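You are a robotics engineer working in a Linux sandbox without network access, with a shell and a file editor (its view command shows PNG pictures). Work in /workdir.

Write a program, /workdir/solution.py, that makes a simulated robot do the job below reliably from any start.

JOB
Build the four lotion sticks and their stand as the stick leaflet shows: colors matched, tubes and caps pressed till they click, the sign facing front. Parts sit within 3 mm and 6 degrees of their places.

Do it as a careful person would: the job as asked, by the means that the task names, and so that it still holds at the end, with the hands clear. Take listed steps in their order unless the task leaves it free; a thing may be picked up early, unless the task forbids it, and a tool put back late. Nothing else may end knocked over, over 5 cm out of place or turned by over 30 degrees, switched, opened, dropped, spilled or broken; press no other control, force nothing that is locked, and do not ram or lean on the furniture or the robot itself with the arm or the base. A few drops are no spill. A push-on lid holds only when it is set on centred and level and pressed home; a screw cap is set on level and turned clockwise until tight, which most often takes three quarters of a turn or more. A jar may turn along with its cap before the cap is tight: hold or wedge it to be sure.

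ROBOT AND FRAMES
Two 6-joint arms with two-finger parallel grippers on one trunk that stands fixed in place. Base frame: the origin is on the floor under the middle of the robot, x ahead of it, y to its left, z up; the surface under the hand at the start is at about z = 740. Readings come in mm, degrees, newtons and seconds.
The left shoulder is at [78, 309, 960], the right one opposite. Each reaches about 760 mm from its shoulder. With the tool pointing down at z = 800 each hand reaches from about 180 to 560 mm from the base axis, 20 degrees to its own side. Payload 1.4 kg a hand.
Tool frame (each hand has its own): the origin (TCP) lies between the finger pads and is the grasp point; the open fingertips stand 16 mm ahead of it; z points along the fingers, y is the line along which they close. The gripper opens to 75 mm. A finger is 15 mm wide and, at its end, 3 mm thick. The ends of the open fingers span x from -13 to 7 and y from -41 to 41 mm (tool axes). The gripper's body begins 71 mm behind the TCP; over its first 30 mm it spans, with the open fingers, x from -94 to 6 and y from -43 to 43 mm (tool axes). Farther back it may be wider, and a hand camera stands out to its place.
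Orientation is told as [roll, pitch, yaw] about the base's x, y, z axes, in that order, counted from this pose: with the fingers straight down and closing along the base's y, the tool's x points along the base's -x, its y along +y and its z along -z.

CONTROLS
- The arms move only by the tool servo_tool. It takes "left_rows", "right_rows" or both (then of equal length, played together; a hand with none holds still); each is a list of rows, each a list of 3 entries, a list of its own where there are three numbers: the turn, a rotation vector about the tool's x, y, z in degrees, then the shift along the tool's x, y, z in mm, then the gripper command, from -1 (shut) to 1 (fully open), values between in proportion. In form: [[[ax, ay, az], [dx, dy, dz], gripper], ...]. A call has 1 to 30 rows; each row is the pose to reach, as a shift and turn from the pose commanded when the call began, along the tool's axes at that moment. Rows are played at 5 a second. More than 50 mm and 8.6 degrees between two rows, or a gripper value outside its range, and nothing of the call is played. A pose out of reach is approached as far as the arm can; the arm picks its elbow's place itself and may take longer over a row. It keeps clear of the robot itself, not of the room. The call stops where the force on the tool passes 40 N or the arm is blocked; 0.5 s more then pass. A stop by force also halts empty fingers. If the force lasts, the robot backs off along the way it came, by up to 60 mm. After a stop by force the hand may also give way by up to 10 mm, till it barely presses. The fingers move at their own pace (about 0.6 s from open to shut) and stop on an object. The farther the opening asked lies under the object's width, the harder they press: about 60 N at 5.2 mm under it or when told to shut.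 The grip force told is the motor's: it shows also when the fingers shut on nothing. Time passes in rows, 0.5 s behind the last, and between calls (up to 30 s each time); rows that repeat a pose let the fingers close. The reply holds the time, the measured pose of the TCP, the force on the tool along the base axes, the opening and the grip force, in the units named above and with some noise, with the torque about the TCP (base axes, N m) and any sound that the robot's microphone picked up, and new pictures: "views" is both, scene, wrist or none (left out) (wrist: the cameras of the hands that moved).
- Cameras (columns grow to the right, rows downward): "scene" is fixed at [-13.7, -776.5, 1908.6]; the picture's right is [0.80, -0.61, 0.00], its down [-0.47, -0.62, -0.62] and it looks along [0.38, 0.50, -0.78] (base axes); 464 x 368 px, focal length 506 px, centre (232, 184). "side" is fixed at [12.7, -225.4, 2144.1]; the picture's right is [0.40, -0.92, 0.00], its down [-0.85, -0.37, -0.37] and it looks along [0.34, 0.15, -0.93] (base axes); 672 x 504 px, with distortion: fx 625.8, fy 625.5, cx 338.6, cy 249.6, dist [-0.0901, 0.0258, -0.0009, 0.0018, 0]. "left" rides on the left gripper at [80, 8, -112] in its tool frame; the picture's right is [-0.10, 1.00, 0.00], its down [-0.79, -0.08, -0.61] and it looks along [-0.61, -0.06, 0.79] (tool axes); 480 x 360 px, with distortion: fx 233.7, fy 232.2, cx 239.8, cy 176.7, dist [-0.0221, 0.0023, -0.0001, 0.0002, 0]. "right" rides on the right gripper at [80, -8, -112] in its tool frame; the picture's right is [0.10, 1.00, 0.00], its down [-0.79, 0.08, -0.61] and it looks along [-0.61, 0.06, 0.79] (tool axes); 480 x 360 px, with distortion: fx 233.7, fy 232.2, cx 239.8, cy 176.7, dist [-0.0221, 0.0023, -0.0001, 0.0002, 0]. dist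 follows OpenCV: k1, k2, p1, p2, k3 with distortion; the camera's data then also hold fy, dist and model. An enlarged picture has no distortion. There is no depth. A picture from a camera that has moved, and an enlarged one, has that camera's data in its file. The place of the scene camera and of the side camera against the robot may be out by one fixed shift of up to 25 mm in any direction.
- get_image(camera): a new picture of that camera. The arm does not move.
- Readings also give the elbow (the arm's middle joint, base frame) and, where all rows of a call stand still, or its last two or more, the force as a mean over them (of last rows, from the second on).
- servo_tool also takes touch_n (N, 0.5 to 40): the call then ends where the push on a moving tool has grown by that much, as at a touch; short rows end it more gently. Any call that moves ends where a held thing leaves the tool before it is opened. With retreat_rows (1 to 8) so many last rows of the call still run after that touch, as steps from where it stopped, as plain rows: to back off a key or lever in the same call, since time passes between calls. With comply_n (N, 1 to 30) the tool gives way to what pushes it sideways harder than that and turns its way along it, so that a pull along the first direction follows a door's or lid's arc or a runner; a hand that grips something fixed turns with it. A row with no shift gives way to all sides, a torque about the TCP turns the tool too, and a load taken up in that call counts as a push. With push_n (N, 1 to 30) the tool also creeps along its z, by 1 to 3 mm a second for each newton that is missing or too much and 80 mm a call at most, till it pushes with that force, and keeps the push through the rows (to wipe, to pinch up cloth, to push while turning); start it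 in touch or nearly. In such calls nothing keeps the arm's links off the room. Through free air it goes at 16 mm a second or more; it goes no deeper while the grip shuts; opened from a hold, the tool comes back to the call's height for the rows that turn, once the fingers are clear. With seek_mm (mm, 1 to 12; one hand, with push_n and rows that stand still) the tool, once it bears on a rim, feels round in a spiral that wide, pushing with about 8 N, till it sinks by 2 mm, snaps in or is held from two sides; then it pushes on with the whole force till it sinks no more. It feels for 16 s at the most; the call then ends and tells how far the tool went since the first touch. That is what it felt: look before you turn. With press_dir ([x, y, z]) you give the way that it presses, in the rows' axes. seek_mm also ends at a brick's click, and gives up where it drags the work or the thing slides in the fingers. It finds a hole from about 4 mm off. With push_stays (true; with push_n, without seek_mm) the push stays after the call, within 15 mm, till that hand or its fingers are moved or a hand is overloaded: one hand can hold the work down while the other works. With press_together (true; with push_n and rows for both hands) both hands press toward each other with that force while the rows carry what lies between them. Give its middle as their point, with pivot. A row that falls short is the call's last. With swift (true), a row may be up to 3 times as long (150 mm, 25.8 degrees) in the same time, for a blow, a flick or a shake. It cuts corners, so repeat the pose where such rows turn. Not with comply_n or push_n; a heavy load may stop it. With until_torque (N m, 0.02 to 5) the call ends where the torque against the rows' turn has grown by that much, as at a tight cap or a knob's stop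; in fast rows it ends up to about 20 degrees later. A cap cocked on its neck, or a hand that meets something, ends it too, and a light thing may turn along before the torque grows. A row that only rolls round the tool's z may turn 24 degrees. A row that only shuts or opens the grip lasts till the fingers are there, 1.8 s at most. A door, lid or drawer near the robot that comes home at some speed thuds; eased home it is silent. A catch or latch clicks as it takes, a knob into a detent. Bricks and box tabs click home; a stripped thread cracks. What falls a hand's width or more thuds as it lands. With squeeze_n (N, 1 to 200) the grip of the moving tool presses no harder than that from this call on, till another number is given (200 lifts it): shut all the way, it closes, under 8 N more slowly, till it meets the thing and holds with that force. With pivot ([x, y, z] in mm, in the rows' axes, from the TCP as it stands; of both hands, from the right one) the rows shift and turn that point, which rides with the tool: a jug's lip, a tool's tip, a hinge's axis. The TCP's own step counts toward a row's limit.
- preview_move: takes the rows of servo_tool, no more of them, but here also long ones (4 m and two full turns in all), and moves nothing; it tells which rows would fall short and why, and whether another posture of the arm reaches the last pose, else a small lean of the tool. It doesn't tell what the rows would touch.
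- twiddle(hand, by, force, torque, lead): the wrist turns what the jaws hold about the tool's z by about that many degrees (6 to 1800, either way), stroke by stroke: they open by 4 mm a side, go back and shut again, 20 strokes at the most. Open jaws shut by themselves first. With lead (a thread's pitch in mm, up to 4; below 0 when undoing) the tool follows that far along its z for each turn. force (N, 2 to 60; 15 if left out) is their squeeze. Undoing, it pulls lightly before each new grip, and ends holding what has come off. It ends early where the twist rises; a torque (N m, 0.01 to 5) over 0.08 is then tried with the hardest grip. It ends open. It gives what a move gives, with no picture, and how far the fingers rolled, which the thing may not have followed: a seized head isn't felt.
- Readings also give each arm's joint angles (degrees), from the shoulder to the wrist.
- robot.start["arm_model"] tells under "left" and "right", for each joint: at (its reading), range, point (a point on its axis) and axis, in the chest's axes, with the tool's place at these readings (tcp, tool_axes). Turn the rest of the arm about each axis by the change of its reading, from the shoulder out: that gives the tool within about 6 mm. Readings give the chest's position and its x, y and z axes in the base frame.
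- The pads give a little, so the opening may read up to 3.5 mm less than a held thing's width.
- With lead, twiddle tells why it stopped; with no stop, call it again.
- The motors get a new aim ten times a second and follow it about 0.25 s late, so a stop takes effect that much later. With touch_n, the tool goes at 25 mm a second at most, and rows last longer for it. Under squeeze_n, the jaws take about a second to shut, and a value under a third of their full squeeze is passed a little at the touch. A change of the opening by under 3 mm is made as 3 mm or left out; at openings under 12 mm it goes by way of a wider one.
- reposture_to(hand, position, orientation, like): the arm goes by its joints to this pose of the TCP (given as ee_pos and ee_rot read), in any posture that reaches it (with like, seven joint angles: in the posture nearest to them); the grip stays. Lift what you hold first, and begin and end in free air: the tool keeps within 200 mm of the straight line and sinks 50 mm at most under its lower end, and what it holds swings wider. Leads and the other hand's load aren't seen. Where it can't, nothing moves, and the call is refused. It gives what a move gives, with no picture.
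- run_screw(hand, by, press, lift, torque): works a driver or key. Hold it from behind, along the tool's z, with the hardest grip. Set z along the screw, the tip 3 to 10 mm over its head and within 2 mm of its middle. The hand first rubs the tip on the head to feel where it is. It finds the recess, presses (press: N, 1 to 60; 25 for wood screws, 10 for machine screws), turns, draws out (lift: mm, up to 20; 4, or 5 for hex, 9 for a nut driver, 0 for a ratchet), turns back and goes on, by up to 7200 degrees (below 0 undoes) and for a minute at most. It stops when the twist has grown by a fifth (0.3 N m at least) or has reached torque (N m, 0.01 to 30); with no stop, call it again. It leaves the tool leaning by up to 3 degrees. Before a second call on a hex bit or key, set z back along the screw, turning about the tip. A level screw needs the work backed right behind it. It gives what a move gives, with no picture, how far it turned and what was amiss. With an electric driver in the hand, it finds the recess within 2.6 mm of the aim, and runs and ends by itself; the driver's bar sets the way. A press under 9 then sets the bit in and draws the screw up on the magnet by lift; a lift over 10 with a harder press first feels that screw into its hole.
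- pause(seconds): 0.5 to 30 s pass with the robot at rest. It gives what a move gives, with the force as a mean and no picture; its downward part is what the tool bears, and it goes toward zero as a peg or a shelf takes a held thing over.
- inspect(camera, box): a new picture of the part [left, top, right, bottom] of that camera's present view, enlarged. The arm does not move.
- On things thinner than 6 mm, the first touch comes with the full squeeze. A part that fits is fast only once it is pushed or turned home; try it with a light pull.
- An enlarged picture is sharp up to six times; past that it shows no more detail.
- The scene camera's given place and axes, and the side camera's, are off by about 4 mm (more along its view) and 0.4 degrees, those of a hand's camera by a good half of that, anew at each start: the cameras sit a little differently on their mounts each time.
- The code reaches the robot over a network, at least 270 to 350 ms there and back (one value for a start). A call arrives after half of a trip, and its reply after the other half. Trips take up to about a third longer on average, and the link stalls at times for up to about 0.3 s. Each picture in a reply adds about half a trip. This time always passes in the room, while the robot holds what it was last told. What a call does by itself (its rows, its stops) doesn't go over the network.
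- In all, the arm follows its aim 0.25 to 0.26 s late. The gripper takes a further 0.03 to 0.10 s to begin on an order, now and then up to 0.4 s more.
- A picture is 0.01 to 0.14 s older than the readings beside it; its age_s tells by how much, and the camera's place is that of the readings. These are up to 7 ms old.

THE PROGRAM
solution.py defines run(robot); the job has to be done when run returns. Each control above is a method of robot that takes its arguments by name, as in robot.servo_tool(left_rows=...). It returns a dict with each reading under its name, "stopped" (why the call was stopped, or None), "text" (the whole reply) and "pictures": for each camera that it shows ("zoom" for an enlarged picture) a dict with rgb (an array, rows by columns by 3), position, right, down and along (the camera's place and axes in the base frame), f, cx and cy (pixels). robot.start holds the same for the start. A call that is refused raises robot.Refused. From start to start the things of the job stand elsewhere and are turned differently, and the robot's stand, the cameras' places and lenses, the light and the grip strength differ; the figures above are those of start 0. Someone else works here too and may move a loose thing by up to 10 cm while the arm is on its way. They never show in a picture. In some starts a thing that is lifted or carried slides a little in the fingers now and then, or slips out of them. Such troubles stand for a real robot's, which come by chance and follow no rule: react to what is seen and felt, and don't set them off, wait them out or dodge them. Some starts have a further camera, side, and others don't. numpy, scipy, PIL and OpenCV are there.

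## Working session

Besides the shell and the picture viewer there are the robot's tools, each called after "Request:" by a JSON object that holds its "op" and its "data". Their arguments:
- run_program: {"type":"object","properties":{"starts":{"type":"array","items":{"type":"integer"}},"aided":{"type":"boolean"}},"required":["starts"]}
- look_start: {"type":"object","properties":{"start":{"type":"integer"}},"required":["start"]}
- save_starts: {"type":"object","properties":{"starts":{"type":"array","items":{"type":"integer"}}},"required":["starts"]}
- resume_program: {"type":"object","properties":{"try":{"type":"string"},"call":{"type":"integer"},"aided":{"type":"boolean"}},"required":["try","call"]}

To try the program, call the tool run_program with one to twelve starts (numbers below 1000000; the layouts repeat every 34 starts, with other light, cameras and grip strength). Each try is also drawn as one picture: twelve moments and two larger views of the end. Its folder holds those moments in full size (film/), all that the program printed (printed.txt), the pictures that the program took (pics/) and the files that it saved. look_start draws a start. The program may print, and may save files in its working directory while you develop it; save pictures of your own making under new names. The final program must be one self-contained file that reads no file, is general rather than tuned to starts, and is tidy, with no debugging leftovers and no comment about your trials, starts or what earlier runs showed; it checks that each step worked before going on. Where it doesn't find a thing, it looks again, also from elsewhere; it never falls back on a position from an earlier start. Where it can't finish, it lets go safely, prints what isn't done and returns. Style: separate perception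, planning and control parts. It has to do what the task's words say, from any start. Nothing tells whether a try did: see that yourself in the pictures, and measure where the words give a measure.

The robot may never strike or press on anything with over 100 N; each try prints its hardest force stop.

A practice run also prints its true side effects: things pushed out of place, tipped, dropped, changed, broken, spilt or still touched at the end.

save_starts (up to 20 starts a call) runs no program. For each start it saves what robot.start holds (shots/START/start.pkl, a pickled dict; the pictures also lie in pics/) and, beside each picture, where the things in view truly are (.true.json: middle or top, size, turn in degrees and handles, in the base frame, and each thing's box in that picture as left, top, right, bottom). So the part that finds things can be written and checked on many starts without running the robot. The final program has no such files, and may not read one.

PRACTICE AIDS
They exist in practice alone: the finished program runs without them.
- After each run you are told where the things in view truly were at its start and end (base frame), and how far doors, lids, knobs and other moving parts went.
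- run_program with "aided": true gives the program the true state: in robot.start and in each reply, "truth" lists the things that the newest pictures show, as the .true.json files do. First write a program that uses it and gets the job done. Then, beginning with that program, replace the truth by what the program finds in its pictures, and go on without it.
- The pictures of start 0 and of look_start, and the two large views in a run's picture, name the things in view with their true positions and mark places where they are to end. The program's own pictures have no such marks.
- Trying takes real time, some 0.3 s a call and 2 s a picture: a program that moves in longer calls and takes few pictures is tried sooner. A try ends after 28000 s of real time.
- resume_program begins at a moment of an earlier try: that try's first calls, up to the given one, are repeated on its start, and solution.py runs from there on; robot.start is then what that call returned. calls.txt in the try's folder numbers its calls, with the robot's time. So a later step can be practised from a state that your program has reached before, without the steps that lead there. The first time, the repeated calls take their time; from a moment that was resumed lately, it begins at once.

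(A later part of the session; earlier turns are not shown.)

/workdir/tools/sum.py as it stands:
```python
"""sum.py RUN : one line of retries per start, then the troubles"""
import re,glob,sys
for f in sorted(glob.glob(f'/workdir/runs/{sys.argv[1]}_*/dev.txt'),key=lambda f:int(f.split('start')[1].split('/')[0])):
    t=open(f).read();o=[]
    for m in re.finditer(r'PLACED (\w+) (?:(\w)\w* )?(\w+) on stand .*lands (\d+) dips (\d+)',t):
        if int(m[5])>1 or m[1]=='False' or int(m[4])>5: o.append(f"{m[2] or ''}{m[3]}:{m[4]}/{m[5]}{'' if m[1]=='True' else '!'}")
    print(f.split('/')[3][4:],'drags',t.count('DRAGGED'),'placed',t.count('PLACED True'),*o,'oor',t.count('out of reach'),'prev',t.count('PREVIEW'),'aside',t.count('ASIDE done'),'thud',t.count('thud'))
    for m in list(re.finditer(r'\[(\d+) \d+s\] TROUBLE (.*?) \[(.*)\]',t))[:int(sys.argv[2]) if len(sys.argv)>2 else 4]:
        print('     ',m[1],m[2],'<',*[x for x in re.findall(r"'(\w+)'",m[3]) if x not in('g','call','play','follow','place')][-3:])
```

Request:
{"op": "run_program", "data": {"starts": [76,77,78,79,80,81]}}

```text
start 76: the program ran to its end; ended at 1217 s after 803 calls; force stops 0; side effects: none; picture: runs/051_start76/film.png
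truly, at the start (base frame, mm): counter stand middle [512.0, -122.0, 755.0], turned -112.0 degrees; purple twist dial middle [448.0, 189.0, 772.0], turned -86.0 degrees; purple balm refill middle [568.0, -536.0, 774.0], turned -89.0 degrees; green twist dial middle [440.0, 321.0, 772.0], turned -86.0 degrees; green balm refill middle [564.0, -404.0, 774.0], turned -89.0 degrees; orange twist dial middle [453.0, 123.0, 772.0], turned -86.0 degrees; orange balm refill middle [566.0, -470.0, 774.0], turned -89.0 degrees; blue twist dial middle [444.0, 255.0, 772.0], turned -86.0 degrees; blue balm refill middle [562.0, -338.0, 774.0], turned -89.0 degrees; slotted post middle [613.0, 283.0, 820.0], turned -86.0 degrees; slotted post middle [619.0, 183.0, 820.0], turned -86.0 degrees; wooden sign middle [660.0, -434.0, 775.0], turned -89.0 degrees; purple tube middle [519.0, 260.0, 771.0], turned -86.0 degrees; purple cap middle [487.0, -340.0, 760.0], turned -89.0 degrees; green tube middle [528.0, 128.0, 771.0], turned -86.0 degrees; green cap middle [491.0, -472.0, 760.0], turned -89.0 degrees
truly, at the end (base frame, mm): counter stand middle [291.0, -22.0, 755.0], turned -90.0 degrees; purple twist dial middle [280.0, 66.0, 790.0], turned -117.0 degrees; purple balm refill middle [280.0, 66.0, 817.0], turned -1.0 degrees; green twist dial middle [280.0, 7.0, 790.0], turned -146.0 degrees; green balm refill middle [280.0, 7.0, 817.0], turned -24.0 degrees; orange twist dial middle [280.0, -50.0, 790.0], turned -120.0 degrees; orange balm refill middle [280.0, -51.0, 817.0], turned -24.0 degrees; blue twist dial middle [280.0, -109.0, 790.0], turned -146.0 degrees; blue balm refill middle [281.0, -109.0, 817.0], turned -48.0 degrees; slotted post middle [326.0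, -122.0, 826.0], turned 91.0 degrees; slotted post middle [327.0, 79.0, 826.0], turned -90.0 degrees; wooden sign middle [326.0, -21.0, 881.0], turned -90.0 degrees; purple tube middle [280.0, 66.0, 807.0], turned -92.0 degrees; purple cap middle [280.0, 66.0, 838.0], turned -28.0 degrees; green tube middle [280.0, 7.0, 807.0], turned -91.0 degrees; green cap middle [280.0, 7.0, 838.0], turned -14.0 degrees
All parts are in place.
803 calls 1216s cpu 186

start 77: the program ran to its end; ended at 1289 s after 856 calls; force stops 0; side effects: none; picture: runs/051_start77/film.png
truly, at the start (base frame, mm): counter stand middle [512.0, 11.0, 755.0], turned -94.0 degrees; purple twist dial middle [436.0, 331.0, 772.0], turned -101.0 degrees; purple balm refill middle [538.0, -393.0, 774.0], turned -93.0 degrees; green twist dial middle [462.0, 460.0, 772.0], turned -101.0 degrees; green balm refill middle [544.0, -261.0, 774.0], turned -93.0 degrees; orange twist dial middle [422.0, 266.0, 772.0], turned -101.0 degrees; orange balm refill middle [541.0, -327.0, 774.0], turned -93.0 degrees; blue twist dial middle [449.0, 396.0, 772.0], turned -101.0 degrees; blue balm refill middle [547.0, -195.0, 774.0], turned -93.0 degrees; slotted post middle [619.0, 379.0, 820.0], turned -101.0 degrees; slotted post middle [599.0, 281.0, 820.0], turned -101.0 degrees; wooden sign middle [637.0, -298.0, 775.0], turned -93.0 degrees; purple tube middle [522.0, 381.0, 771.0], turned -101.0 degrees; purple cap middle [472.0, -192.0, 760.0], turned -93.0 degrees; green tube middle [496.0, 252.0, 771.0], turned -101.0 degrees; green cap middle [466.0, -323.0, 760.0], turned -93.0 degrees
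truly, at the end (base frame, mm): counter stand middle [304.0, -6.0, 755.0], turned -90.0 degrees; purple twist dial middle [294.0, 81.0, 790.0], turned -147.0 degrees; purple balm refill middle [294.0, 81.0, 817.0], turned -17.0 degrees; green twist dial middle [293.0, 23.0, 790.0], turned -162.0 degrees; green balm refill middle [293.0, 23.0, 817.0], turned -43.0 degrees; orange twist dial middle [293.0, -35.0, 790.0], turned -161.0 degrees; orange balm refill middle [293.0, -35.0, 817.0], turned -39.0 degrees; blue twist dial middle [293.0, -93.0, 790.0], turned -176.0 degrees; blue balm refill middle [293.0, -92.0, 817.0], turned -68.0 degrees; slotted post middle [339.0, -106.0, 826.0], turned 90.0 degrees; slotted post middle [340.0, 93.0, 826.0], turned -90.0 degrees; wooden sign middle [339.0, -7.0, 881.0], turned -90.0 degrees; purple tube middle [294.0, 81.0, 807.0], turned -91.0 degrees; purple cap middle [294.0, 81.0, 838.0], turned -47.0 degrees; green tube middle [293.0, 23.0, 807.0], turned -91.0 degrees; green cap middle [293.0, 23.0, 838.0], turned -33.0 degrees
All parts are in place.
856 calls 1289s cpu 182

start 78: the program ran to its end; ended at 1227 s after 845 calls; force stops 0; side effects: none; picture: runs/051_start78/film.png
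truly, at the start (base frame, mm): counter stand middle [478.0, -74.0, 755.0], turned -95.0 degrees; purple twist dial middle [463.0, 203.0, 772.0], turned -86.0 degrees; purple balm refill middle [521.0, -492.0, 774.0], turned -94.0 degrees; green twist dial middle [455.0, 335.0, 772.0], turned -86.0 degrees; green balm refill middle [530.0, -361.0, 774.0], turned -94.0 degrees; orange twist dial middle [467.0, 137.0, 772.0], turned -86.0 degrees; orange balm refill middle [525.0, -427.0, 774.0], turned -94.0 degrees; blue twist dial middle [459.0, 269.0, 772.0], turned -86.0 degrees; blue balm refill middle [535.0, -295.0, 774.0], turned -94.0 degrees; slotted post middle [627.0, 296.0, 820.0], turned -86.0 degrees; slotted post middle [634.0, 197.0, 820.0], turned -86.0 degrees; wooden sign middle [622.0, -400.0, 775.0], turned -94.0 degrees; purple tube middle [534.0, 274.0, 771.0], turned -86.0 degrees; purple cap middle [460.0, -290.0, 760.0], turned -94.0 degrees; green tube middle [542.0, 142.0, 771.0], turned -86.0 degrees; green cap middle [451.0, -421.0, 760.0], turned -94.0 degrees
truly, at the end (base frame, mm): counter stand middle [298.0, -25.0, 755.0], turned -90.0 degrees; purple twist dial middle [287.0, 62.0, 790.0], turned -117.0 degrees; purple balm refill middle [287.0, 63.0, 817.0], turned -21.0 degrees; green twist dial middle [287.0, 4.0, 790.0], turned -146.0 degrees; green balm refill middle [288.0, 4.0, 817.0], turned -32.0 degrees; orange twist dial middle [287.0, -54.0, 790.0], turned -130.0 degrees; orange balm refill middle [287.0, -54.0, 817.0], turned -34.0 degrees; blue twist dial middle [288.0, -112.0, 790.0], turned -146.0 degrees; blue balm refill middle [289.0, -111.0, 817.0], turned -45.0 degrees; slotted post middle [334.0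, -126.0, 826.0], turned 90.0 degrees; slotted post middle [333.0, 75.0, 826.0], turned -90.0 degrees; wooden sign middle [334.0, -24.0, 881.0], turned -89.0 degrees; purple tube middle [287.0, 62.0, 807.0], turned -88.0 degrees; purple cap middle [287.0, 62.0, 838.0], turned -34.0 degrees; green tube middle [287.0, 4.0, 807.0], turned -91.0 degrees; green cap middle [287.0, 4.0, 838.0], turned -18.0 degrees
the purple tube isn't where it was
the sign is farther away than it seemed
All parts are in place.
845 calls 1227s cpu 185

start 79: the program ran to its end; ended at 1289 s after 841 calls; force stops 0; side effects: none; picture: runs/051_start79/film.png
truly, at the start (base frame, mm): counter stand middle [479.0, -50.0, 755.0], turned -89.0 degrees; purple twist dial middle [474.0, 218.0, 772.0], turned -81.0 degrees; purple balm refill middle [553.0, -527.0, 774.0], turned -95.0 degrees; green twist dial middle [453.0, 348.0, 772.0], turned -81.0 degrees; green balm refill middle [564.0, -395.0, 774.0], turned -95.0 degrees; orange twist dial middle [484.0, 152.0, 772.0], turned -81.0 degrees; orange balm refill middle [558.0, -461.0, 774.0], turned -95.0 degrees; blue twist dial middle [463.0, 283.0, 772.0], turned -81.0 degrees; blue balm refill middle [570.0, -330.0, 774.0], turned -95.0 degrees; slotted post middle [629.0, 326.0, 820.0], turned -81.0 degrees; slotted post middle [644.0, 227.0, 820.0], turned -81.0 degrees; wooden sign middle [656.0, -437.0, 775.0], turned -95.0 degrees; purple tube middle [538.0, 294.0, 771.0], turned -81.0 degrees; purple cap middle [495.0, -323.0, 760.0], turned -95.0 degrees; green tube middle [558.0, 164.0, 771.0], turned -81.0 degrees; green cap middle [484.0, -455.0, 760.0], turned -95.0 degrees
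truly, at the end (base frame, mm): counter stand middle [297.0, -20.0, 755.0], turned -90.0 degrees; purple twist dial middle [285.0, 67.0, 790.0], turned -108.0 degrees; purple balm refill middle [285.0, 67.0, 817.0], turned -1.0 degrees; green twist dial middle [286.0, 9.0, 790.0], turned -138.0 degrees; green balm refill middle [286.0, 9.0, 817.0], turned -20.0 degrees; orange twist dial middle [286.0, -49.0, 790.0], turned -126.0 degrees; orange balm refill middle [287.0, -48.0, 817.0], turned -35.0 degrees; blue twist dial middle [286.0, -107.0, 790.0], turned -140.0 degrees; blue balm refill middle [286.0, -107.0, 817.0], turned -50.0 degrees; slotted post middle [332.0, -120.0, 826.0], turned 91.0 degrees; slotted post middle [332.0, 80.0, 826.0], turned -89.0 degrees; wooden sign middle [332.0, -19.0, 881.0], turned -90.0 degrees; purple tube middle [285.0, 67.0, 807.0], turned -90.0 degrees; purple cap middle [285.0, 67.0, 838.0], turned -35.0 degrees; green tube middle [286.0, 9.0, 807.0], turned -90.0 degrees; green cap middle [286.0, 9.0, 838.0], turned -20.0 degrees
the purple dial isn't where it was
All parts are in place.
841 calls 1289s cpu 180

start 80: the program ran to its end; ended at 1255 s after 896 calls; force stops 0; side effects: none; picture: runs/051_start80/film.png
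truly, at the start (base frame, mm): counter stand middle [489.0, -90.0, 755.0], turned -86.0 degrees; purple twist dial middle [487.0, 204.0, 772.0], turned -86.0 degrees; purple balm refill middle [515.0, -533.0, 774.0], turned -82.0 degrees; green twist dial middle [477.0, 336.0, 772.0], turned -86.0 degrees; green balm refill middle [497.0, -402.0, 774.0], turned -82.0 degrees; orange twist dial middle [491.0, 138.0, 772.0], turned -86.0 degrees; orange balm refill middle [506.0, -467.0, 774.0], turned -82.0 degrees; blue twist dial middle [482.0, 270.0, 772.0], turned -86.0 degrees; blue balm refill middle [488.0, -337.0, 774.0], turned -82.0 degrees; slotted post middle [650.0, 299.0, 820.0], turned -86.0 degrees; slotted post middle [657.0, 199.0, 820.0], turned -86.0 degrees; wooden sign middle [595.0, -422.0, 775.0], turned -82.0 degrees; purple tube middle [557.0, 275.0, 771.0], turned -86.0 degrees; purple cap middle [414.0, -347.0, 760.0], turned -82.0 degrees; green tube middle [566.0, 143.0, 771.0], turned -86.0 degrees; green cap middle [431.0, -478.0, 760.0], turned -82.0 degrees
truly, at the end (base frame, mm): counter stand middle [302.0, -19.0, 755.0], turned -89.0 degrees; purple twist dial middle [290.0, 69.0, 790.0], turned -120.0 degrees; purple balm refill middle [290.0, 69.0, 817.0], turned 2.0 degrees; green twist dial middle [291.0, 11.0, 790.0], turned -145.0 degrees; green balm refill middle [291.0, 11.0, 817.0], turned -7.0 degrees; orange twist dial middle [291.0, -48.0, 790.0], turned -131.0 degrees; orange balm refill middle [292.0, -48.0, 817.0], turned -17.0 degrees; blue twist dial middle [292.0, -105.0, 790.0], turned -147.0 degrees; blue balm refill middle [292.0, -105.0, 817.0], turned -40.0 degrees; slotted post middle [339.0,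 -118.0, 826.0], turned 93.0 degrees; slotted post middle [336.0, 81.0, 826.0], turned -89.0 degrees; wooden sign middle [337.0, -19.0, 881.0], turned -89.0 degrees; purple tube middle [290.0, 69.0, 807.0], turned -92.0 degrees; purple cap middle [290.0, 69.0, 838.0], turned -7.0 degrees; green tube middle [291.0, 11.0, 807.0], turned -89.0 degrees; green cap middle [291.0, 11.0, 838.0], turned 8.0 degrees
the blue tube isn't where it was
All parts are in place.
896 calls 1255s cpu 175

start 81: the program ran to its end; ended at 1333 s after 890 calls; force stops 0; side effects: none; picture: runs/051_start81/film.png
truly, at the start (base frame, mm): counter stand middle [586.0, 1.0, 755.0], turned -115.0 degrees; purple twist dial middle [503.0, 287.0, 772.0], turned -83.0 degrees; purple balm refill middle [540.0, -433.0, 774.0], turned -100.0 degrees; green twist dial middle [486.0, 418.0, 772.0], turned -83.0 degrees; green balm refill middle [563.0, -303.0, 774.0], turned -100.0 degrees; orange twist dial middle [512.0, 222.0, 772.0], turned -83.0 degrees; orange balm refill middle [552.0, -368.0, 774.0], turned -100.0 degrees; blue twist dial middle [495.0, 353.0, 772.0], turned -83.0 degrees; blue balm refill middle [574.0, -238.0, 774.0], turned -100.0 degrees; slotted post middle [661.0, 391.0, 820.0], turned -83.0 degrees; slotted post middle [674.0, 292.0, 820.0], turned -83.0 degrees; wooden sign middle [651.0, -352.0, 775.0], turned -100.0 degrees; purple tube middle [569.0, 362.0, 771.0], turned -83.0 degrees; purple cap middle [500.0, -225.0, 760.0], turned -100.0 degrees; green tube middle [586.0, 232.0, 771.0], turned -83.0 degrees; green cap middle [478.0, -355.0, 760.0], turned -100.0 degrees
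truly, at the end (base frame, mm): counter stand middle [309.0, -12.0, 755.0], turned -88.0 degrees; purple twist dial middle [295.0, 75.0, 790.0], turned -123.0 degrees; purple balm refill middle [295.0, 76.0, 817.0], turned -20.0 degrees; green twist dial middle [297.0, 17.0, 790.0], turned -158.0 degrees; green balm refill middle [297.0, 16.0, 817.0], turned -39.0 degrees; orange twist dial middle [299.0, -42.0, 790.0], turned -127.0 degrees; orange balm refill middle [299.0, -42.0, 817.0], turned -36.0 degrees; blue twist dial middle [301.0, -99.0, 790.0], turned -138.0 degrees; blue balm refill middle [301.0, -99.0, 817.0], turned -53.0 degrees; slotted post middle [348.0, -111.0, 826.0], turned 92.0 degrees; slotted post middle [342.0, 89.0, 826.0], turned -88.0 degrees; wooden sign middle [345.0, -12.0, 881.0], turned -88.0 degrees; purple tube middle [295.0, 75.0, 807.0], turned -88.0 degrees; purple cap middle [295.0, 75.0, 838.0], turned -53.0 degrees; green tube middle [297.0, 17.0, 807.0], turned -88.0 degrees; green cap middle [297.0, 17.0, 838.0], turned -37.0 degrees
All parts are in place.
890 calls 1333s cpu 185
```

```bash
cd /workdir && ls runs | tail -7 && python3 tools/sum.py 051 6 && cp -r src bak/src_051 && for s in 76 77 78 79 80 81; do grep "centre sign\|press sign\|PLACED.* sign" runs/051_start$s/dev.txt | cut -c1-130; done
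```

```text
050_start79
051_start76
051_start77
051_start78
051_start79
051_start80
051_start81
start76 drags 1 placed 19 spost:1/1! oor 0 prev 0 aside 0 thud 0
start77 drags 1 placed 19 spost:3/1! oor 1 prev 0 aside 0 thud 0
start78 drags 1 placed 19 spost:1/1! sign:3/2 oor 0 prev 0 aside 0 thud 0
      186 the purple tube isn't where it was < assemble take approach
      770 the sign is farther away than it seemed < assemble take approach
start79 drags 1 placed 19 ocap:3/2 spost:1/1! oor 0 prev 0 aside 0 thud 0
      75 the purple dial isn't where it was < assemble take approach
start80 drags 1 placed 19 prefill:6/1 spost:2/1! spost:7/1 oor 0 prev 0 aside 0 thud 0
      303 the blue tube isn't where it was < assemble take approach
start81 drags 2 placed 19 pcap:4/2 bcap:3/2 spost:3/1! oor 0 prev 0 aside 0 thud 0
[795 1198s] press sign 321 [ 0.5  0.5 -0.8] [-0.  -0.1  0.1] grasp [12.6  0.  61.7] F [1.3 1.6 7.1] lean 0.6 lean 0.7
[799 1208s] PLACED True sign on stand [ -0.2  35.4 110.3] lean 0.4 yaw 0.0 lands 1 dips 1 cpu 186
[848 1271s] press sign 321 [ 0.1  0.2 -0.2] [ 0.1 -0.1 -0.1] grasp [ 8.5 -0.3 57.9] F [2.8 3.  7.7] lean 0.1 lean 0.6
[852 1279s] PLACED True sign on stand [ -0.4  35.1 110.9] lean 1.0 yaw 0.1 lands 4 dips 1 cpu 181
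[834 1203s] centre sign 311 [-0.   0.1  3.6] [-0.1 -0.1  0.1] grasp [ 7.4 -0.2 55.2] F [-1.   0.9  0.3] lean 0.7 lean 0.4
[837 1209s] press sign 311 [ 1.6  1.5 -0.7] [-0.1 -0.1  0.1] grasp [ 7.4 -0.2 55.3] F [-2.4 -2.   2.2] lean 1.4 lean 0.6
[841 1218s] PLACED True sign on stand [ -0.1  35.7 110.4] lean 0.3 yaw 0.2 lands 3 dips 2 cpu 185
[830 1264s] centre sign 321 [-0.6  0.4  3.1] [-0.   0.1 -0. ] grasp [ 9.2 -0.3 59.5] F [-0.1 -0.7 -0.2] lean 0.8 lean 0.6
[833 1270s] press sign 321 [ 0.8  0.7 -0.9] [-0.1 -0.1 -0.1] grasp [ 9.2 -0.3 59.6] F [2.4 2.2 5.9] lean 0.7 lean 0.8
[837 1280s] PLACED True sign on stand [ -0.2  35.6 110.1] lean 0.4 yaw -0.1 lands 2 dips 1 cpu 180
[888 1240s] press sign 221 [ 0.2 -0.3 -0.6] [-0.1  0.2 -0.1] grasp [ 9.6 -0.2 57.5] F [0.9 0.2 5.1] lean 0.4 lean 0.3
[892 1247s] PLACED True sign on stand [ -0.1  35.  110.7] lean 0.4 yaw 0.1 lands 3 dips 1 cpu 175
[882 1315s] press sign 321 [ 1.2 -0.2 -0.3] [ 0.1 -0.3  0.1] grasp [10.8  0.1 60.6] F [-1.3 -1.4  3.7] lean 0.4 lean 0.5
[886 1324s] PLACED True sign on stand [ -0.3  35.5 111.3] lean 0.9 yaw 0.2 lands 3 dips 1 cpu 185
```

Request:
{"op": "run_program", "data": {"starts": [82,83,84,85,86,87]}}

```text
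start 82: the program ran to its end; ended at 1232 s after 818 calls; force stops 0; side effects: none; picture: runs/052_start82/film.png
truly, at the start (base frame, mm): counter stand middle [541.0, -142.0, 755.0], turned -78.0 degrees; purple twist dial middle [483.0, 157.0, 772.0], turned -96.0 degrees; purple balm refill middle [523.0, -557.0, 774.0], turned -88.0 degrees; green twist dial middle [496.0, 288.0, 772.0], turned -96.0 degrees; green balm refill middle [519.0, -425.0, 774.0], turned -88.0 degrees; orange twist dial middle [476.0, 91.0, 772.0], turned -96.0 degrees; orange balm refill middle [521.0, -491.0, 774.0], turned -88.0 degrees; blue twist dial middle [490.0, 222.0, 772.0], turned -96.0 degrees; blue balm refill middle [518.0, -359.0, 774.0], turned -88.0 degrees; slotted post middle [660.0, 222.0, 820.0], turned -96.0 degrees; slotted post middle [650.0, 123.0, 820.0], turned -96.0 degrees; wooden sign middle [615.0, -456.0, 775.0], turned -88.0 degrees; purple tube middle [564.0, 215.0, 771.0], turned -96.0 degrees; purple cap middle [443.0, -361.0, 760.0], turned -88.0 degrees; green tube middle [551.0, 83.0, 771.0], turned -96.0 degrees; green cap middle [446.0, -493.0, 760.0], turned -88.0 degrees
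truly, at the end (base frame, mm): counter stand middle [291.0, -18.0, 755.0], turned -90.0 degrees; purple twist dial middle [280.0, 69.0, 790.0], turned -125.0 degrees; purple balm refill middle [280.0, 70.0, 817.0], turned 0.0 degrees; green twist dial middle [280.0, 11.0, 790.0], turned -146.0 degrees; green balm refill middle [280.0, 12.0, 817.0], turned -19.0 degrees; orange twist dial middle [280.0, -47.0, 790.0], turned -126.0 degrees; orange balm refill middle [279.0, -47.0, 817.0], turned -23.0 degrees; blue twist dial middle [279.0, -105.0, 790.0], turned -140.0 degrees; blue balm refill middle [279.0, -105.0, 817.0], turned -45.0 degrees; slotted post middle [326.0, 82.0, 826.0], turned -89.0 degrees; slotted post middle [326.0, -118.0, 826.0], turned 90.0 degrees; wooden sign middle [326.0, -17.0, 881.0], turned -90.0 degrees; purple tube middle [280.0, 69.0, 807.0], turned -91.0 degrees; purple cap middle [280.0, 69.0, 838.0], turned -14.0 degrees; green tube middle [280.0, 11.0, 807.0], turned -91.0 degrees; green cap middle [280.0, 11.0, 838.0], turned 2.0 degrees
the orange tube isn't where it was
All parts are in place.
818 calls 1232s cpu 168

start 83: the program ran to its end; ended at 1271 s after 855 calls; force stops 0; side effects: none; picture: runs/052_start83/film.png
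truly, at the start (base frame, mm): counter stand middle [476.0, -33.0, 755.0], turned -163.0 degrees; purple twist dial middle [425.0, 205.0, 772.0], turned -92.0 degrees; purple balm refill middle [512.0, -532.0, 774.0], turned -84.0 degrees; green twist dial middle [429.0, 337.0, 772.0], turned -92.0 degrees; green balm refill middle [497.0, -401.0, 774.0], turned -84.0 degrees; orange twist dial middle [423.0, 139.0, 772.0], turned -92.0 degrees; orange balm refill middle [505.0, -467.0, 774.0], turned -84.0 degrees; blue twist dial middle [427.0, 271.0, 772.0], turned -92.0 degrees; blue balm refill middle [490.0, -336.0, 774.0], turned -84.0 degrees; slotted post middle [598.0, 283.0, 820.0], turned -92.0 degrees; slotted post middle [595.0, 183.0, 820.0], turned -92.0 degrees; wooden sign middle [595.0, -423.0, 775.0], turned -84.0 degrees; purple tube middle [502.0, 269.0, 771.0], turned -92.0 degrees; purple cap middle [415.0, -344.0, 760.0], turned -84.0 degrees; green tube middle [498.0, 137.0, 771.0], turned -92.0 degrees; green cap middle [430.0, -475.0, 760.0], turned -84.0 degrees
truly, at the end (base frame, mm): counter stand middle [304.0, -17.0, 755.0], turned -90.0 degrees; purple twist dial middle [292.0, 70.0, 790.0], turned -122.0 degrees; purple balm refill middle [292.0, 70.0, 817.0], turned 5.0 degrees; green twist dial middle [292.0, 12.0, 790.0], turned -140.0 degrees; green balm refill middle [292.0, 12.0, 817.0], turned -11.0 degrees; orange twist dial middle [293.0, -46.0, 790.0], turned -124.0 degrees; orange balm refill middle [293.0, -45.0, 817.0], turned -22.0 degrees; blue twist dial middle [293.0, -104.0, 790.0], turned -151.0 degrees; blue balm refill middle [294.0, -104.0, 817.0], turned -43.0 degrees; slotted post middle [340.0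, -117.0, 826.0], turned 91.0 degrees; slotted post middle [338.0, 83.0, 826.0], turned -89.0 degrees; wooden sign middle [340.0, -17.0, 881.0], turned -89.0 degrees; purple tube middle [292.0, 70.0, 807.0], turned -91.0 degrees; purple cap middle [292.0, 70.0, 838.0], turned -8.0 degrees; green tube middle [292.0, 12.0, 807.0], turned -89.0 degrees; green cap middle [292.0, 12.0, 838.0], turned 6.0 degrees
All parts are in place.
855 calls 1271s cpu 183

start 84: the program ran to its end; ended at 1323 s after 909 calls; force stops 0; side effects: none; picture: runs/052_start84/film.png
truly, at the start (base frame, mm): counter stand middle [504.0, -47.0, 755.0], turned -112.0 degrees; purple twist dial middle [459.0, 260.0, 772.0], turned -92.0 degrees; purple balm refill middle [568.0, -490.0, 774.0], turned -80.0 degrees; green twist dial middle [465.0, 392.0, 772.0], turned -92.0 degrees; green balm refill middle [546.0, -359.0, 774.0], turned -80.0 degrees; orange twist dial middle [457.0, 194.0, 772.0], turned -92.0 degrees; orange balm refill middle [557.0, -425.0, 774.0], turned -80.0 degrees; blue twist dial middle [462.0, 326.0, 772.0], turned -92.0 degrees; blue balm refill middle [535.0, -294.0, 774.0], turned -80.0 degrees; slotted post middle [633.0, 336.0, 820.0], turned -92.0 degrees; slotted post middle [629.0, 236.0, 820.0], turned -92.0 degrees; wooden sign middle [645.0, -376.0, 775.0], turned -80.0 degrees; purple tube middle [537.0, 323.0, 771.0], turned -92.0 degrees; purple cap middle [461.0, -307.0, 760.0], turned -80.0 degrees; green tube middle [532.0, 191.0, 771.0], turned -92.0 degrees; green cap middle [483.0, -437.0, 760.0], turned -80.0 degrees
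truly, at the end (base frame, mm): counter stand middle [431.0, -62.0, 755.0], turned -112.0 degrees; purple twist dial middle [452.0, 24.0, 790.0], turned -128.0 degrees; purple balm refill middle [451.0, 24.0, 817.0], turned -21.0 degrees; green twist dial middle [431.0, -30.0, 790.0], turned -145.0 degrees; green balm refill middle [431.0, -30.0, 817.0], turned -27.0 degrees; orange twist dial middle [410.0, -85.0, 790.0], turned -126.0 degrees; orange balm refill middle [410.0, -84.0, 817.0], turned -23.0 degrees; blue twist dial middle [388.0, -139.0, 790.0], turned -143.0 degrees; blue balm refill middle [388.0, -139.0, 817.0], turned -56.0 degrees; slotted post middle [427.0, -168.0, 826.0], turned 68.0 degrees; slotted post middle [500.0, 18.0, 826.0], turned -111.0 degrees; wooden sign middle [645.0, -376.0, 775.0], turned -80.0 degrees; purple tube middle [452.0, 24.0, 807.0], turned -111.0 degrees; purple cap middle [452.0, 24.0, 838.0], turned -42.0 degrees; green tube middle [431.0, -30.0, 807.0], turned -113.0 degrees; green cap middle [431.0, -30.0, 838.0], turned -26.0 degrees
no hand can move the stand
no hand can move the stand
no hand can move the stand
no hand can move the stand
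no hand can move the stand
no hand can move the stand
no hand can move the stand
no hand can move the stand
no hand can move the stand
no hand can move the stand
Not done: sign
909 calls 1322s cpu 217

start 85: the program ran to its end; ended at 1360 s after 891 calls; force stops 0; side effects: none; picture: runs/052_start85/film.png
truly, at the start (base frame, mm): counter stand middle [521.0, -159.0, 755.0], turned -134.0 degrees; purple twist dial middle [437.0, 134.0, 772.0], turned -98.0 degrees; purple balm refill middle [522.0, -552.0, 774.0], turned -89.0 degrees; green twist dial middle [456.0, 265.0, 772.0], turned -98.0 degrees; green balm refill middle [519.0, -420.0, 774.0], turned -89.0 degrees; orange twist dial middle [428.0, 69.0, 772.0], turned -98.0 degrees; orange balm refill middle [520.0, -486.0, 774.0], turned -89.0 degrees; blue twist dial middle [447.0, 199.0, 772.0], turned -98.0 degrees; blue balm refill middle [518.0, -354.0, 774.0], turned -89.0 degrees; slotted post middle [617.0, 192.0, 820.0], turned -98.0 degrees; slotted post middle [603.0, 93.0, 820.0], turned -98.0 degrees; wooden sign middle [615.0, -451.0, 775.0], turned -89.0 degrees; purple tube middle [521.0, 189.0, 771.0], turned -98.0 degrees; purple cap middle [443.0, -356.0, 760.0], turned -89.0 degrees; green tube middle [502.0, 58.0, 771.0], turned -98.0 degrees; green cap middle [445.0, -488.0, 760.0], turned -89.0 degrees
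truly, at the end (base frame, mm): counter stand middle [300.0, -18.0, 755.0], turned -90.0 degrees; purple balm refill middle [288.0, 70.0, 817.0], turned 2.0 degrees; green twist dial middle [289.0, 11.0, 790.0], turned -159.0 degrees; green balm refill middle [289.0, 11.0, 817.0], turned -19.0 degrees; orange twist dial middle [289.0, -46.0, 790.0], turned -129.0 degrees; orange balm refill middle [289.0, -46.0, 817.0], turned -26.0 degrees; blue twist dial middle [289.0, -105.0, 790.0], turned -140.0 degrees; blue balm refill middle [289.0, -105.0, 817.0], turned -45.0 degrees; slotted post middle [335.0, 82.0, 826.0], turned -90.0 degrees; slotted post middle [336.0, -118.0, 826.0], turned 92.0 degrees; wooden sign middle [335.0, -19.0, 881.0], turned -90.0 degrees; purple tube middle [288.0, 70.0, 807.0], turned -91.0 degrees; purple cap middle [288.0, 70.0, 838.0], turned -16.0 degrees; green tube middle [289.0, 11.0, 807.0], turned -90.0 degrees; green cap middle [289.0, 11.0, 838.0], turned 2.0 degrees; orange tube middle [289.0, -46.0, 807.0], turned -90.0 degrees
the blue dial isn't where it was
All parts are in place.
891 calls 1360s cpu 203

start 86: the program ran to its end; ended at 1256 s after 839 calls; force stops 0; side effects: none; picture: runs/052_start86/film.png
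truly, at the start (base frame, mm): counter stand middle [513.0, -12.0, 755.0], turned 98.0 degrees; purple twist dial middle [462.0, 332.0, 772.0], turned -100.0 degrees; purple balm refill middle [490.0, -419.0, 774.0], turned -90.0 degrees; green twist dial middle [485.0, 462.0, 772.0], turned -100.0 degrees; green balm refill middle [490.0, -287.0, 774.0], turned -90.0 degrees; orange twist dial middle [450.0, 267.0, 772.0], turned -100.0 degrees; orange balm refill middle [490.0, -353.0, 774.0], turned -90.0 degrees; blue twist dial middle [473.0, 397.0, 772.0], turned -100.0 degrees; blue balm refill middle [490.0, -221.0, 774.0], turned -90.0 degrees; slotted post middle [644.0, 383.0, 820.0], turned -100.0 degrees; slotted post middle [626.0, 285.0, 820.0], turned -100.0 degrees; wooden sign middle [585.0, -320.0, 775.0], turned -90.0 degrees; purple tube middle [547.0, 384.0, 771.0], turned -100.0 degrees; purple cap middle [415.0, -221.0, 760.0], turned -90.0 degrees; green tube middle [523.0, 254.0, 771.0], turned -100.0 degrees; green cap middle [415.0, -353.0, 760.0], turned -90.0 degrees
truly, at the end (base frame, mm): counter stand middle [291.0, -28.0, 755.0], turned -91.0 degrees; purple twist dial middle [282.0, 60.0, 790.0], turned -147.0 degrees; purple balm refill middle [282.0, 60.0, 817.0], turned -13.0 degrees; green twist dial middle [280.0, 2.0, 790.0], turned -162.0 degrees; green balm refill middle [280.0, 2.0, 817.0], turned -28.0 degrees; orange twist dial middle [279.0, -56.0, 790.0], turned -162.0 degrees; orange balm refill middle [279.0, -56.0, 817.0], turned -47.0 degrees; blue twist dial middle [278.0, -114.0, 790.0], turned -175.0 degrees; blue balm refill middle [277.0, -114.0, 817.0], turned -58.0 degrees; slotted post middle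 [324.0, -129.0, 826.0], turned 88.0 degrees; slotted post middle [328.0, 71.0, 826.0], turned -91.0 degrees; wooden sign middle [326.0, -28.0, 881.0], turned -91.0 degrees; purple tube middle [282.0, 60.0, 807.0], turned -92.0 degrees; purple cap middle [282.0, 60.0, 838.0], turned -46.0 degrees; green tube middle [280.0, 2.0, 807.0], turned -93.0 degrees; green cap middle [280.0, 2.0, 838.0], turned -31.0 degrees
All parts are in place.
839 calls 1256s cpu 166

start 87: the program ran to its end; ended at 1376 s after 958 calls; force stops 0; side effects: none; picture: runs/052_start87/film.png
truly, at the start (base frame, mm): counter stand middle [558.0, -135.0, 755.0], turned -94.0 degrees; purple twist dial middle [465.0, 176.0, 772.0], turned -99.0 degrees; purple balm refill middle [535.0, -567.0, 774.0], turned -76.0 degrees; green twist dial middle [487.0, 306.0, 772.0], turned -99.0 degrees; green balm refill middle [503.0, -439.0, 774.0], turned -76.0 degrees; orange twist dial middle [454.0, 111.0, 772.0], turned -99.0 degrees; orange balm refill middle [519.0, -503.0, 774.0], turned -76.0 degrees; blue twist dial middle [476.0, 241.0, 772.0], turned -99.0 degrees; blue balm refill middle [486.0, -375.0, 774.0], turned -76.0 degrees; slotted post middle [646.0, 230.0, 820.0], turned -99.0 degrees; slotted post middle [630.0, 131.0, 820.0], turned -99.0 degrees; wooden sign middle [603.0, -448.0, 775.0], turned -76.0 degrees; purple tube middle [550.0, 229.0, 771.0], turned -99.0 degrees; purple cap middle [414.0, -393.0, 760.0], turned -76.0 degrees; green tube middle [528.0, 99.0, 771.0], turned -99.0 degrees; green cap middle [446.0, -521.0, 760.0], turned -76.0 degrees
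truly, at the end (base frame, mm): counter stand middle [299.0, -22.0, 755.0], turned -90.0 degrees; purple twist dial middle [286.0, 66.0, 790.0], turned -126.0 degrees; purple balm refill middle [286.0, 66.0, 817.0], turned 23.0 degrees; green twist dial middle [287.0, 8.0, 790.0], turned -160.0 degrees; green balm refill middle [287.0, 7.0, 817.0], turned -1.0 degrees; orange twist dial middle [287.0, -50.0, 790.0], turned -129.0 degrees; orange balm refill middle [287.0, -51.0, 817.0], turned -1.0 degrees; blue twist dial middle [287.0, -109.0, 790.0], turned -145.0 degrees; blue balm refill middle [287.0, -109.0, 817.0], turned -15.0 degrees; slotted post middle [334.0, 79.0, 826.0], turned -90.0 degrees; slotted post middle [334.0, -122.0, 826.0], turned 91.0 degrees; wooden sign middle [334.0, -20.0, 881.0], turned -90.0 degrees; purple tube middle [286.0, 66.0, 807.0], turned -87.0 degrees; purple cap middle [286.0, 66.0, 838.0], turned 3.0 degrees; green tube middle [287.0, 8.0, 807.0], turned -91.0 degrees; green cap middle [287.0, 8.0, 838.0], turned 15.0 degrees
All parts are in place.
958 calls 1376s cpu 226
```

```bash
cd /workdir && python3 tools/sum.py 052 3; awk '/SAVED survey/{f=1} /===== purple dial/{f=0} f' runs/052_start84/dev.txt | grep -v "  fit" | cut -c1-190 | head -40; grep -B24 "SAVED survey" runs/052_start84/dev.txt | cut -c1-110 | grep -i "stand\|tray\|cap\|dial"; cat tools/st.py
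```

```text
start82 drags 1 placed 19 spost:2/1! oor 0 prev 0 aside 0 thud 0
      257 the orange tube isn't where it was < assemble take approach
start83 drags 1 placed 19 gcap:3/2 ocap:4/3 spost:4/1! oor 0 prev 0 aside 0 thud 0
start84 drags 5 placed 18 gcap:4/2 spost:1/1! spost:3/1! spost:6/1 oor 0 prev 0 aside 0 thud 0
      902 no hand can move the stand < drag_stand plan_drag
      904 no hand can move the stand < drag_stand plan_drag
      905 no hand can move the stand < drag_stand plan_drag
start85 drags 2 placed 19 pcap:4/2 gcap:4/2 ocap:2/2 spost:3/1! oor 0 prev 0 aside 0 thud 0
      182 the blue dial isn't where it was < assemble take approach
start86 drags 2 placed 19 prefill:2/2 spost:2/1! spost:3/2 oor 0 prev 0 aside 0 thud 0
start87 drags 1 placed 19 pcap:5/2 gcap:10/4 ocap:5/2 spost:4/1! sign:5/2 oor 0 prev 0 aside 0 thud 0
[52 58s] SAVED survey after call 52
[54 63s]   R n=11 [ 160.9  265.1 -170.5] err [-1.3 -2.2 -0.9] at [447.1 -78.2 823.9] F [-4.  -2.8  0.3] w 52.1 0.1 
[56 65s]   R n=3 [  4.9   2.2 -20.9] err [-0.3  1.   0.9] at [450.1 -71.  803.5] F [0.5 0.2 1.6] w 52.1 0.1 
[58 67s]   R n=2 [  1.1   2.3 -16.6] err [-0.4 -1.1 -0.5] at [451.2 -70.  786.5] F [-4.5 -2.6  0.5] w 52.1 0.1 
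[59 68s]   R n=1 [ 0.9  2.3 -5.3] err [ 0.6 -0.2 -0.3] at [452.6 -68.  780.8] F [0.9 0.8 1.4] w 52.1 0.1 
[60 69s]   R n=3 [0. 0. 0.] push_n=2 err [ 0.5  0.2 -2.1] at [453.1 -67.8 778.7] F [-0.8  0.2  1.6] w 52.1 0.1 
[61 71s]   R n=2 [0. 0. 0.] squeeze_n=200 err [ 0.8  2.  -1.5] at [453.9 -65.8 777.3] F [-2.7 -1.1 -0.3] w 26.6 52.1 
[62 73s]   R n=6 [-57.2  -9.6   4.6] err [-0.3 -1.1 -3.9] at [396.4 -75.7 778.6] F [ 5.6  2.3 -4.4] w 26.6 51.4 
[63 74s]   R n=6 [-59.1   0.1   3.2] err [26.6 -0.6  2.8] at [363.7 -75.6 785.2] F [1.4 0.8 0.4] w 0.0 38.9 stopped in row 4 (right hand): the held thing left the tool; the commanded pose is
[64 76s]   R n=5 [0. 0. 0.] push_n=1 comply_n=1 err [-0.3 -0.4 -0.5] at [363.4 -76.  784.7] F [1.1 0.5 0.5] w 0.0 38.6 
[65 78s]   R n=2 [0. 0. 0.] err [ 0.2  0.3 -0.6] at [363.6 -75.7 784.1] F [ 0.  -1.1  0.9] w 44.2 0.1 
[66 80s]   R n=5 [-0.3 -0.2 59.4] err [ 0.3  0.2 -2.4] at [363.8 -75.6 841.6] F [ 0.5  1.2 -1.6] w 44.2 0.0 
[67 80s] DRAGGED [425.  -64.1 740.1] -112
[67 80s] SAVED stand after call 67
[69 83s]   R n=2 [ 13.7 -12.1 -14.9] err [-1.8  0.2  2.2] at [369.4 -87.2 827.4] F [-2.8 -1.8  0.3] w 52.1 0.1 
[71 85s]   R n=3 [  4.3   3.3 -24.9] err [1.1 0.5 0.4] at [374.  -82.8 803. ] F [-1.   0.9  1.3] w 52.1 0.1 
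[73 87s]   R n=2 [ -0.1   2.4 -16.3] err [ 0.1 -0.6  0.4] at [374.1 -80.9 787.3] F [-1.9 -2.5  1.3] w 52.1 0.2 
[74 88s]   R n=1 [ 0.4  1.8 -6.2] err [ 0.2 -0.2 -0.2] at [374.7 -79.3 780.9] F [1.  0.3 0.6] w 52.1 0.0 
[75 90s]   R n=3 [0. 0. 0.] push_n=2 err [ 0.   0.  -2.1] at [374.7 -79.3 778.8] F [-0.3  0.6  0.7] w 52.1 0.0 
[76 91s]   R n=2 [0. 0. 0.] squeeze_n=200 err [ 1.9  2.6 -1.5] at [376.6 -76.7 777.4] F [-1.7 -1.9  0.8] w 26.6 51.7 
[77 93s]   R n=6 [-53.8   1.8   4.8] err [28.4 -1.5 -0.9] at [350.9 -76.1 781.5] F [ 1.6  0.2 -0.2] w 0.0 40.3 stopped in row 3 (right hand): the held thing left the tool; the commanded pose
[78 95s]   R n=5 [0. 0. 0.] push_n=1 comply_n=1 err [-0.2 -0.2 -0.3] at [350.7 -76.3 781.2] F [ 0.7 -0.2  0.4] w 0.0 40.2 
[79 96s]   R n=2 [0. 0. 0.] err [ 0.9 -0.2 -0.3] at [351.6 -76.5 780.9] F [-2.8 -1.9  0.5] w 43.7 0.1 
[80 98s]   R n=5 [-0.3 -0.2 59.5] err [-0.7  0.4 -3.6] at [350.9 -76.3 837.2] F [ 1.1 -0.5 -2.6] w 43.7 0.1 
[81 98s] DRAGGED [417.2 -65.1 740.1] -112
[81 98s] SAVED stand after call 81
[83 101s]   R n=2 [ 18.1 -11.9 -11.2] err [-0.2  0.1  3.2] at [363.3 -88.4 828.4] F [-4.3 -2.8  0.4] w 51.5 0.0 
[85 103s]   R n=3 [  2.6   3.8 -25.8] err [-0.3 -0.4  0.4] at [365.  -84.7 803. ] F [ 0.  -0.4  1.6] w 51.5 0.1 
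[87 105s]   R n=2 [  0.7   4.2 -16.1] err [ 0.8 -0.6 -0.4] at [367.2 -81.7 786.5] F [0.8 0.3 0.1] w 51.5 0.1 
[88 106s]   R n=1 [-0.3  1.8 -5.4] err [-0.2 -0.   0.9] at [366.6 -79.9 782. ] F [-0.7  0.   1.3] w 51.5 0.1 
[89 108s]   R n=3 [0. 0. 0.] push_n=2 err [ 0.1  0.5 -2.7] at [366.7 -79.4 779.3] F [-0.8  0.3  1.2] w 51.5 0.1 
[90 109s]   R n=2 [0. 0. 0.] squeeze_n=200 err [ 0.2  0.3 -0.4] at [366.9 -79.1 778.9] F [ 0.7 -0.5  2. ] w 0.0 32.0 
[91 111s]   R n=5 [0. 0. 0.] push_n=1 comply_n=1 err [ 0.1 -0.2  0. ] at [367.  -79.3 778.9] F [-0.8 -0.6  2.5] w 0.0 31.3 
[92 113s]   R n=2 [0. 0. 0.] err [-1.2  0.2 -0.8] at [365.8 -79.1 778.1] F [-0.8 -0.8  1.5] w 44.5 0.2 
[93 115s]   R n=5 [-0.3 -0.2 59.6] err [-0.1  1.1 -1.8] at [365.6 -78.1 836.3] F [ 1.  -0.4 -0.9] w 44.5 0.1 
[94 115s] DRAGGED [417.6 -65.  740. ] -111
[94 115s] SAVED stand after call 94
[96 118s]   R n=2 [ -2.1 -10.1 -10.5] err [-1.3 -0.9  1.4] at [362.4 -89.4 826.4] F [ 3.7  2.1 -0.1] w 52.4 0.1 
[98 120s]   R n=3 [  4.3   4.  -23.7] err [1.9 0.6 2.2] at [367.7 -83.9 804.9] F [0.1 0.2 0.5] w 52.4 0.0 
[100 122s]   R n=2 [ -1.    2.3 -18.1] err [ 0.4 -0.9 -0.6] at [367.3 -82.3 786.5] F [-0.6 -0.7  1.3] w 52.4 0.1 
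[52 58s]     stand [502.4 -53.2 740. ] yaw -112.2 lean 0.1
[52 58s]     left tray [544.9 279.1 740. ] yaw -93.0 lean 0.0
[52 58s]     right tray [ 561.7 -398.2  740. ] yaw -80.4 lean 0.0
[52 58s]     purple dial [457.5 254.5 745. ] yaw 0.0 lean 0.1
[52 58s]     green dial [462.6 387.1 745. ] yaw -0.0 lean 0.0
[52 58s]     orange dial [454.9 188.3 745. ] yaw 0.1 lean 0.1
[52 58s]     blue dial [460.1 320.8 745. ] yaw 0.0 lean 0.1
[52 58s]     purple cap [ 459.9 -314.5  745. ] yaw -0.0 lean 0.0
[52 58s]     green cap [ 482.4 -445.5  745. ] yaw -0.0 lean 0.0
[52 58s]     orange cap [ 471.1 -380.   745. ] yaw -0.1 lean 0.0
[52 58s]     blue cap [ 493.6 -511.2  745. ] yaw -0.1 lean 0.0
"""offline: load a saved state -> world"""
import sys,pickle,numpy as np
sys.path.insert(0,'/workdir/tools')
from lib import *
g=load('99');globals().update(g);np.set_printoptions(precision=1,suppress=True,linewidth=200)
def state(f):
    s=pickle.load(open(f,'rb'));w=World(s['start'],s['pics'])
    by={t.name:t for t in w.things+w.arms};w.belief.covariance=s['cov']
    for t,v in zip(w.things+w.arms,s['things']): t.__dict__.update({k:(by[x[1]] if isinstance(x,tuple) and x and x[0]=='ref' else x) for k,x in v.items()})
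    return w
```

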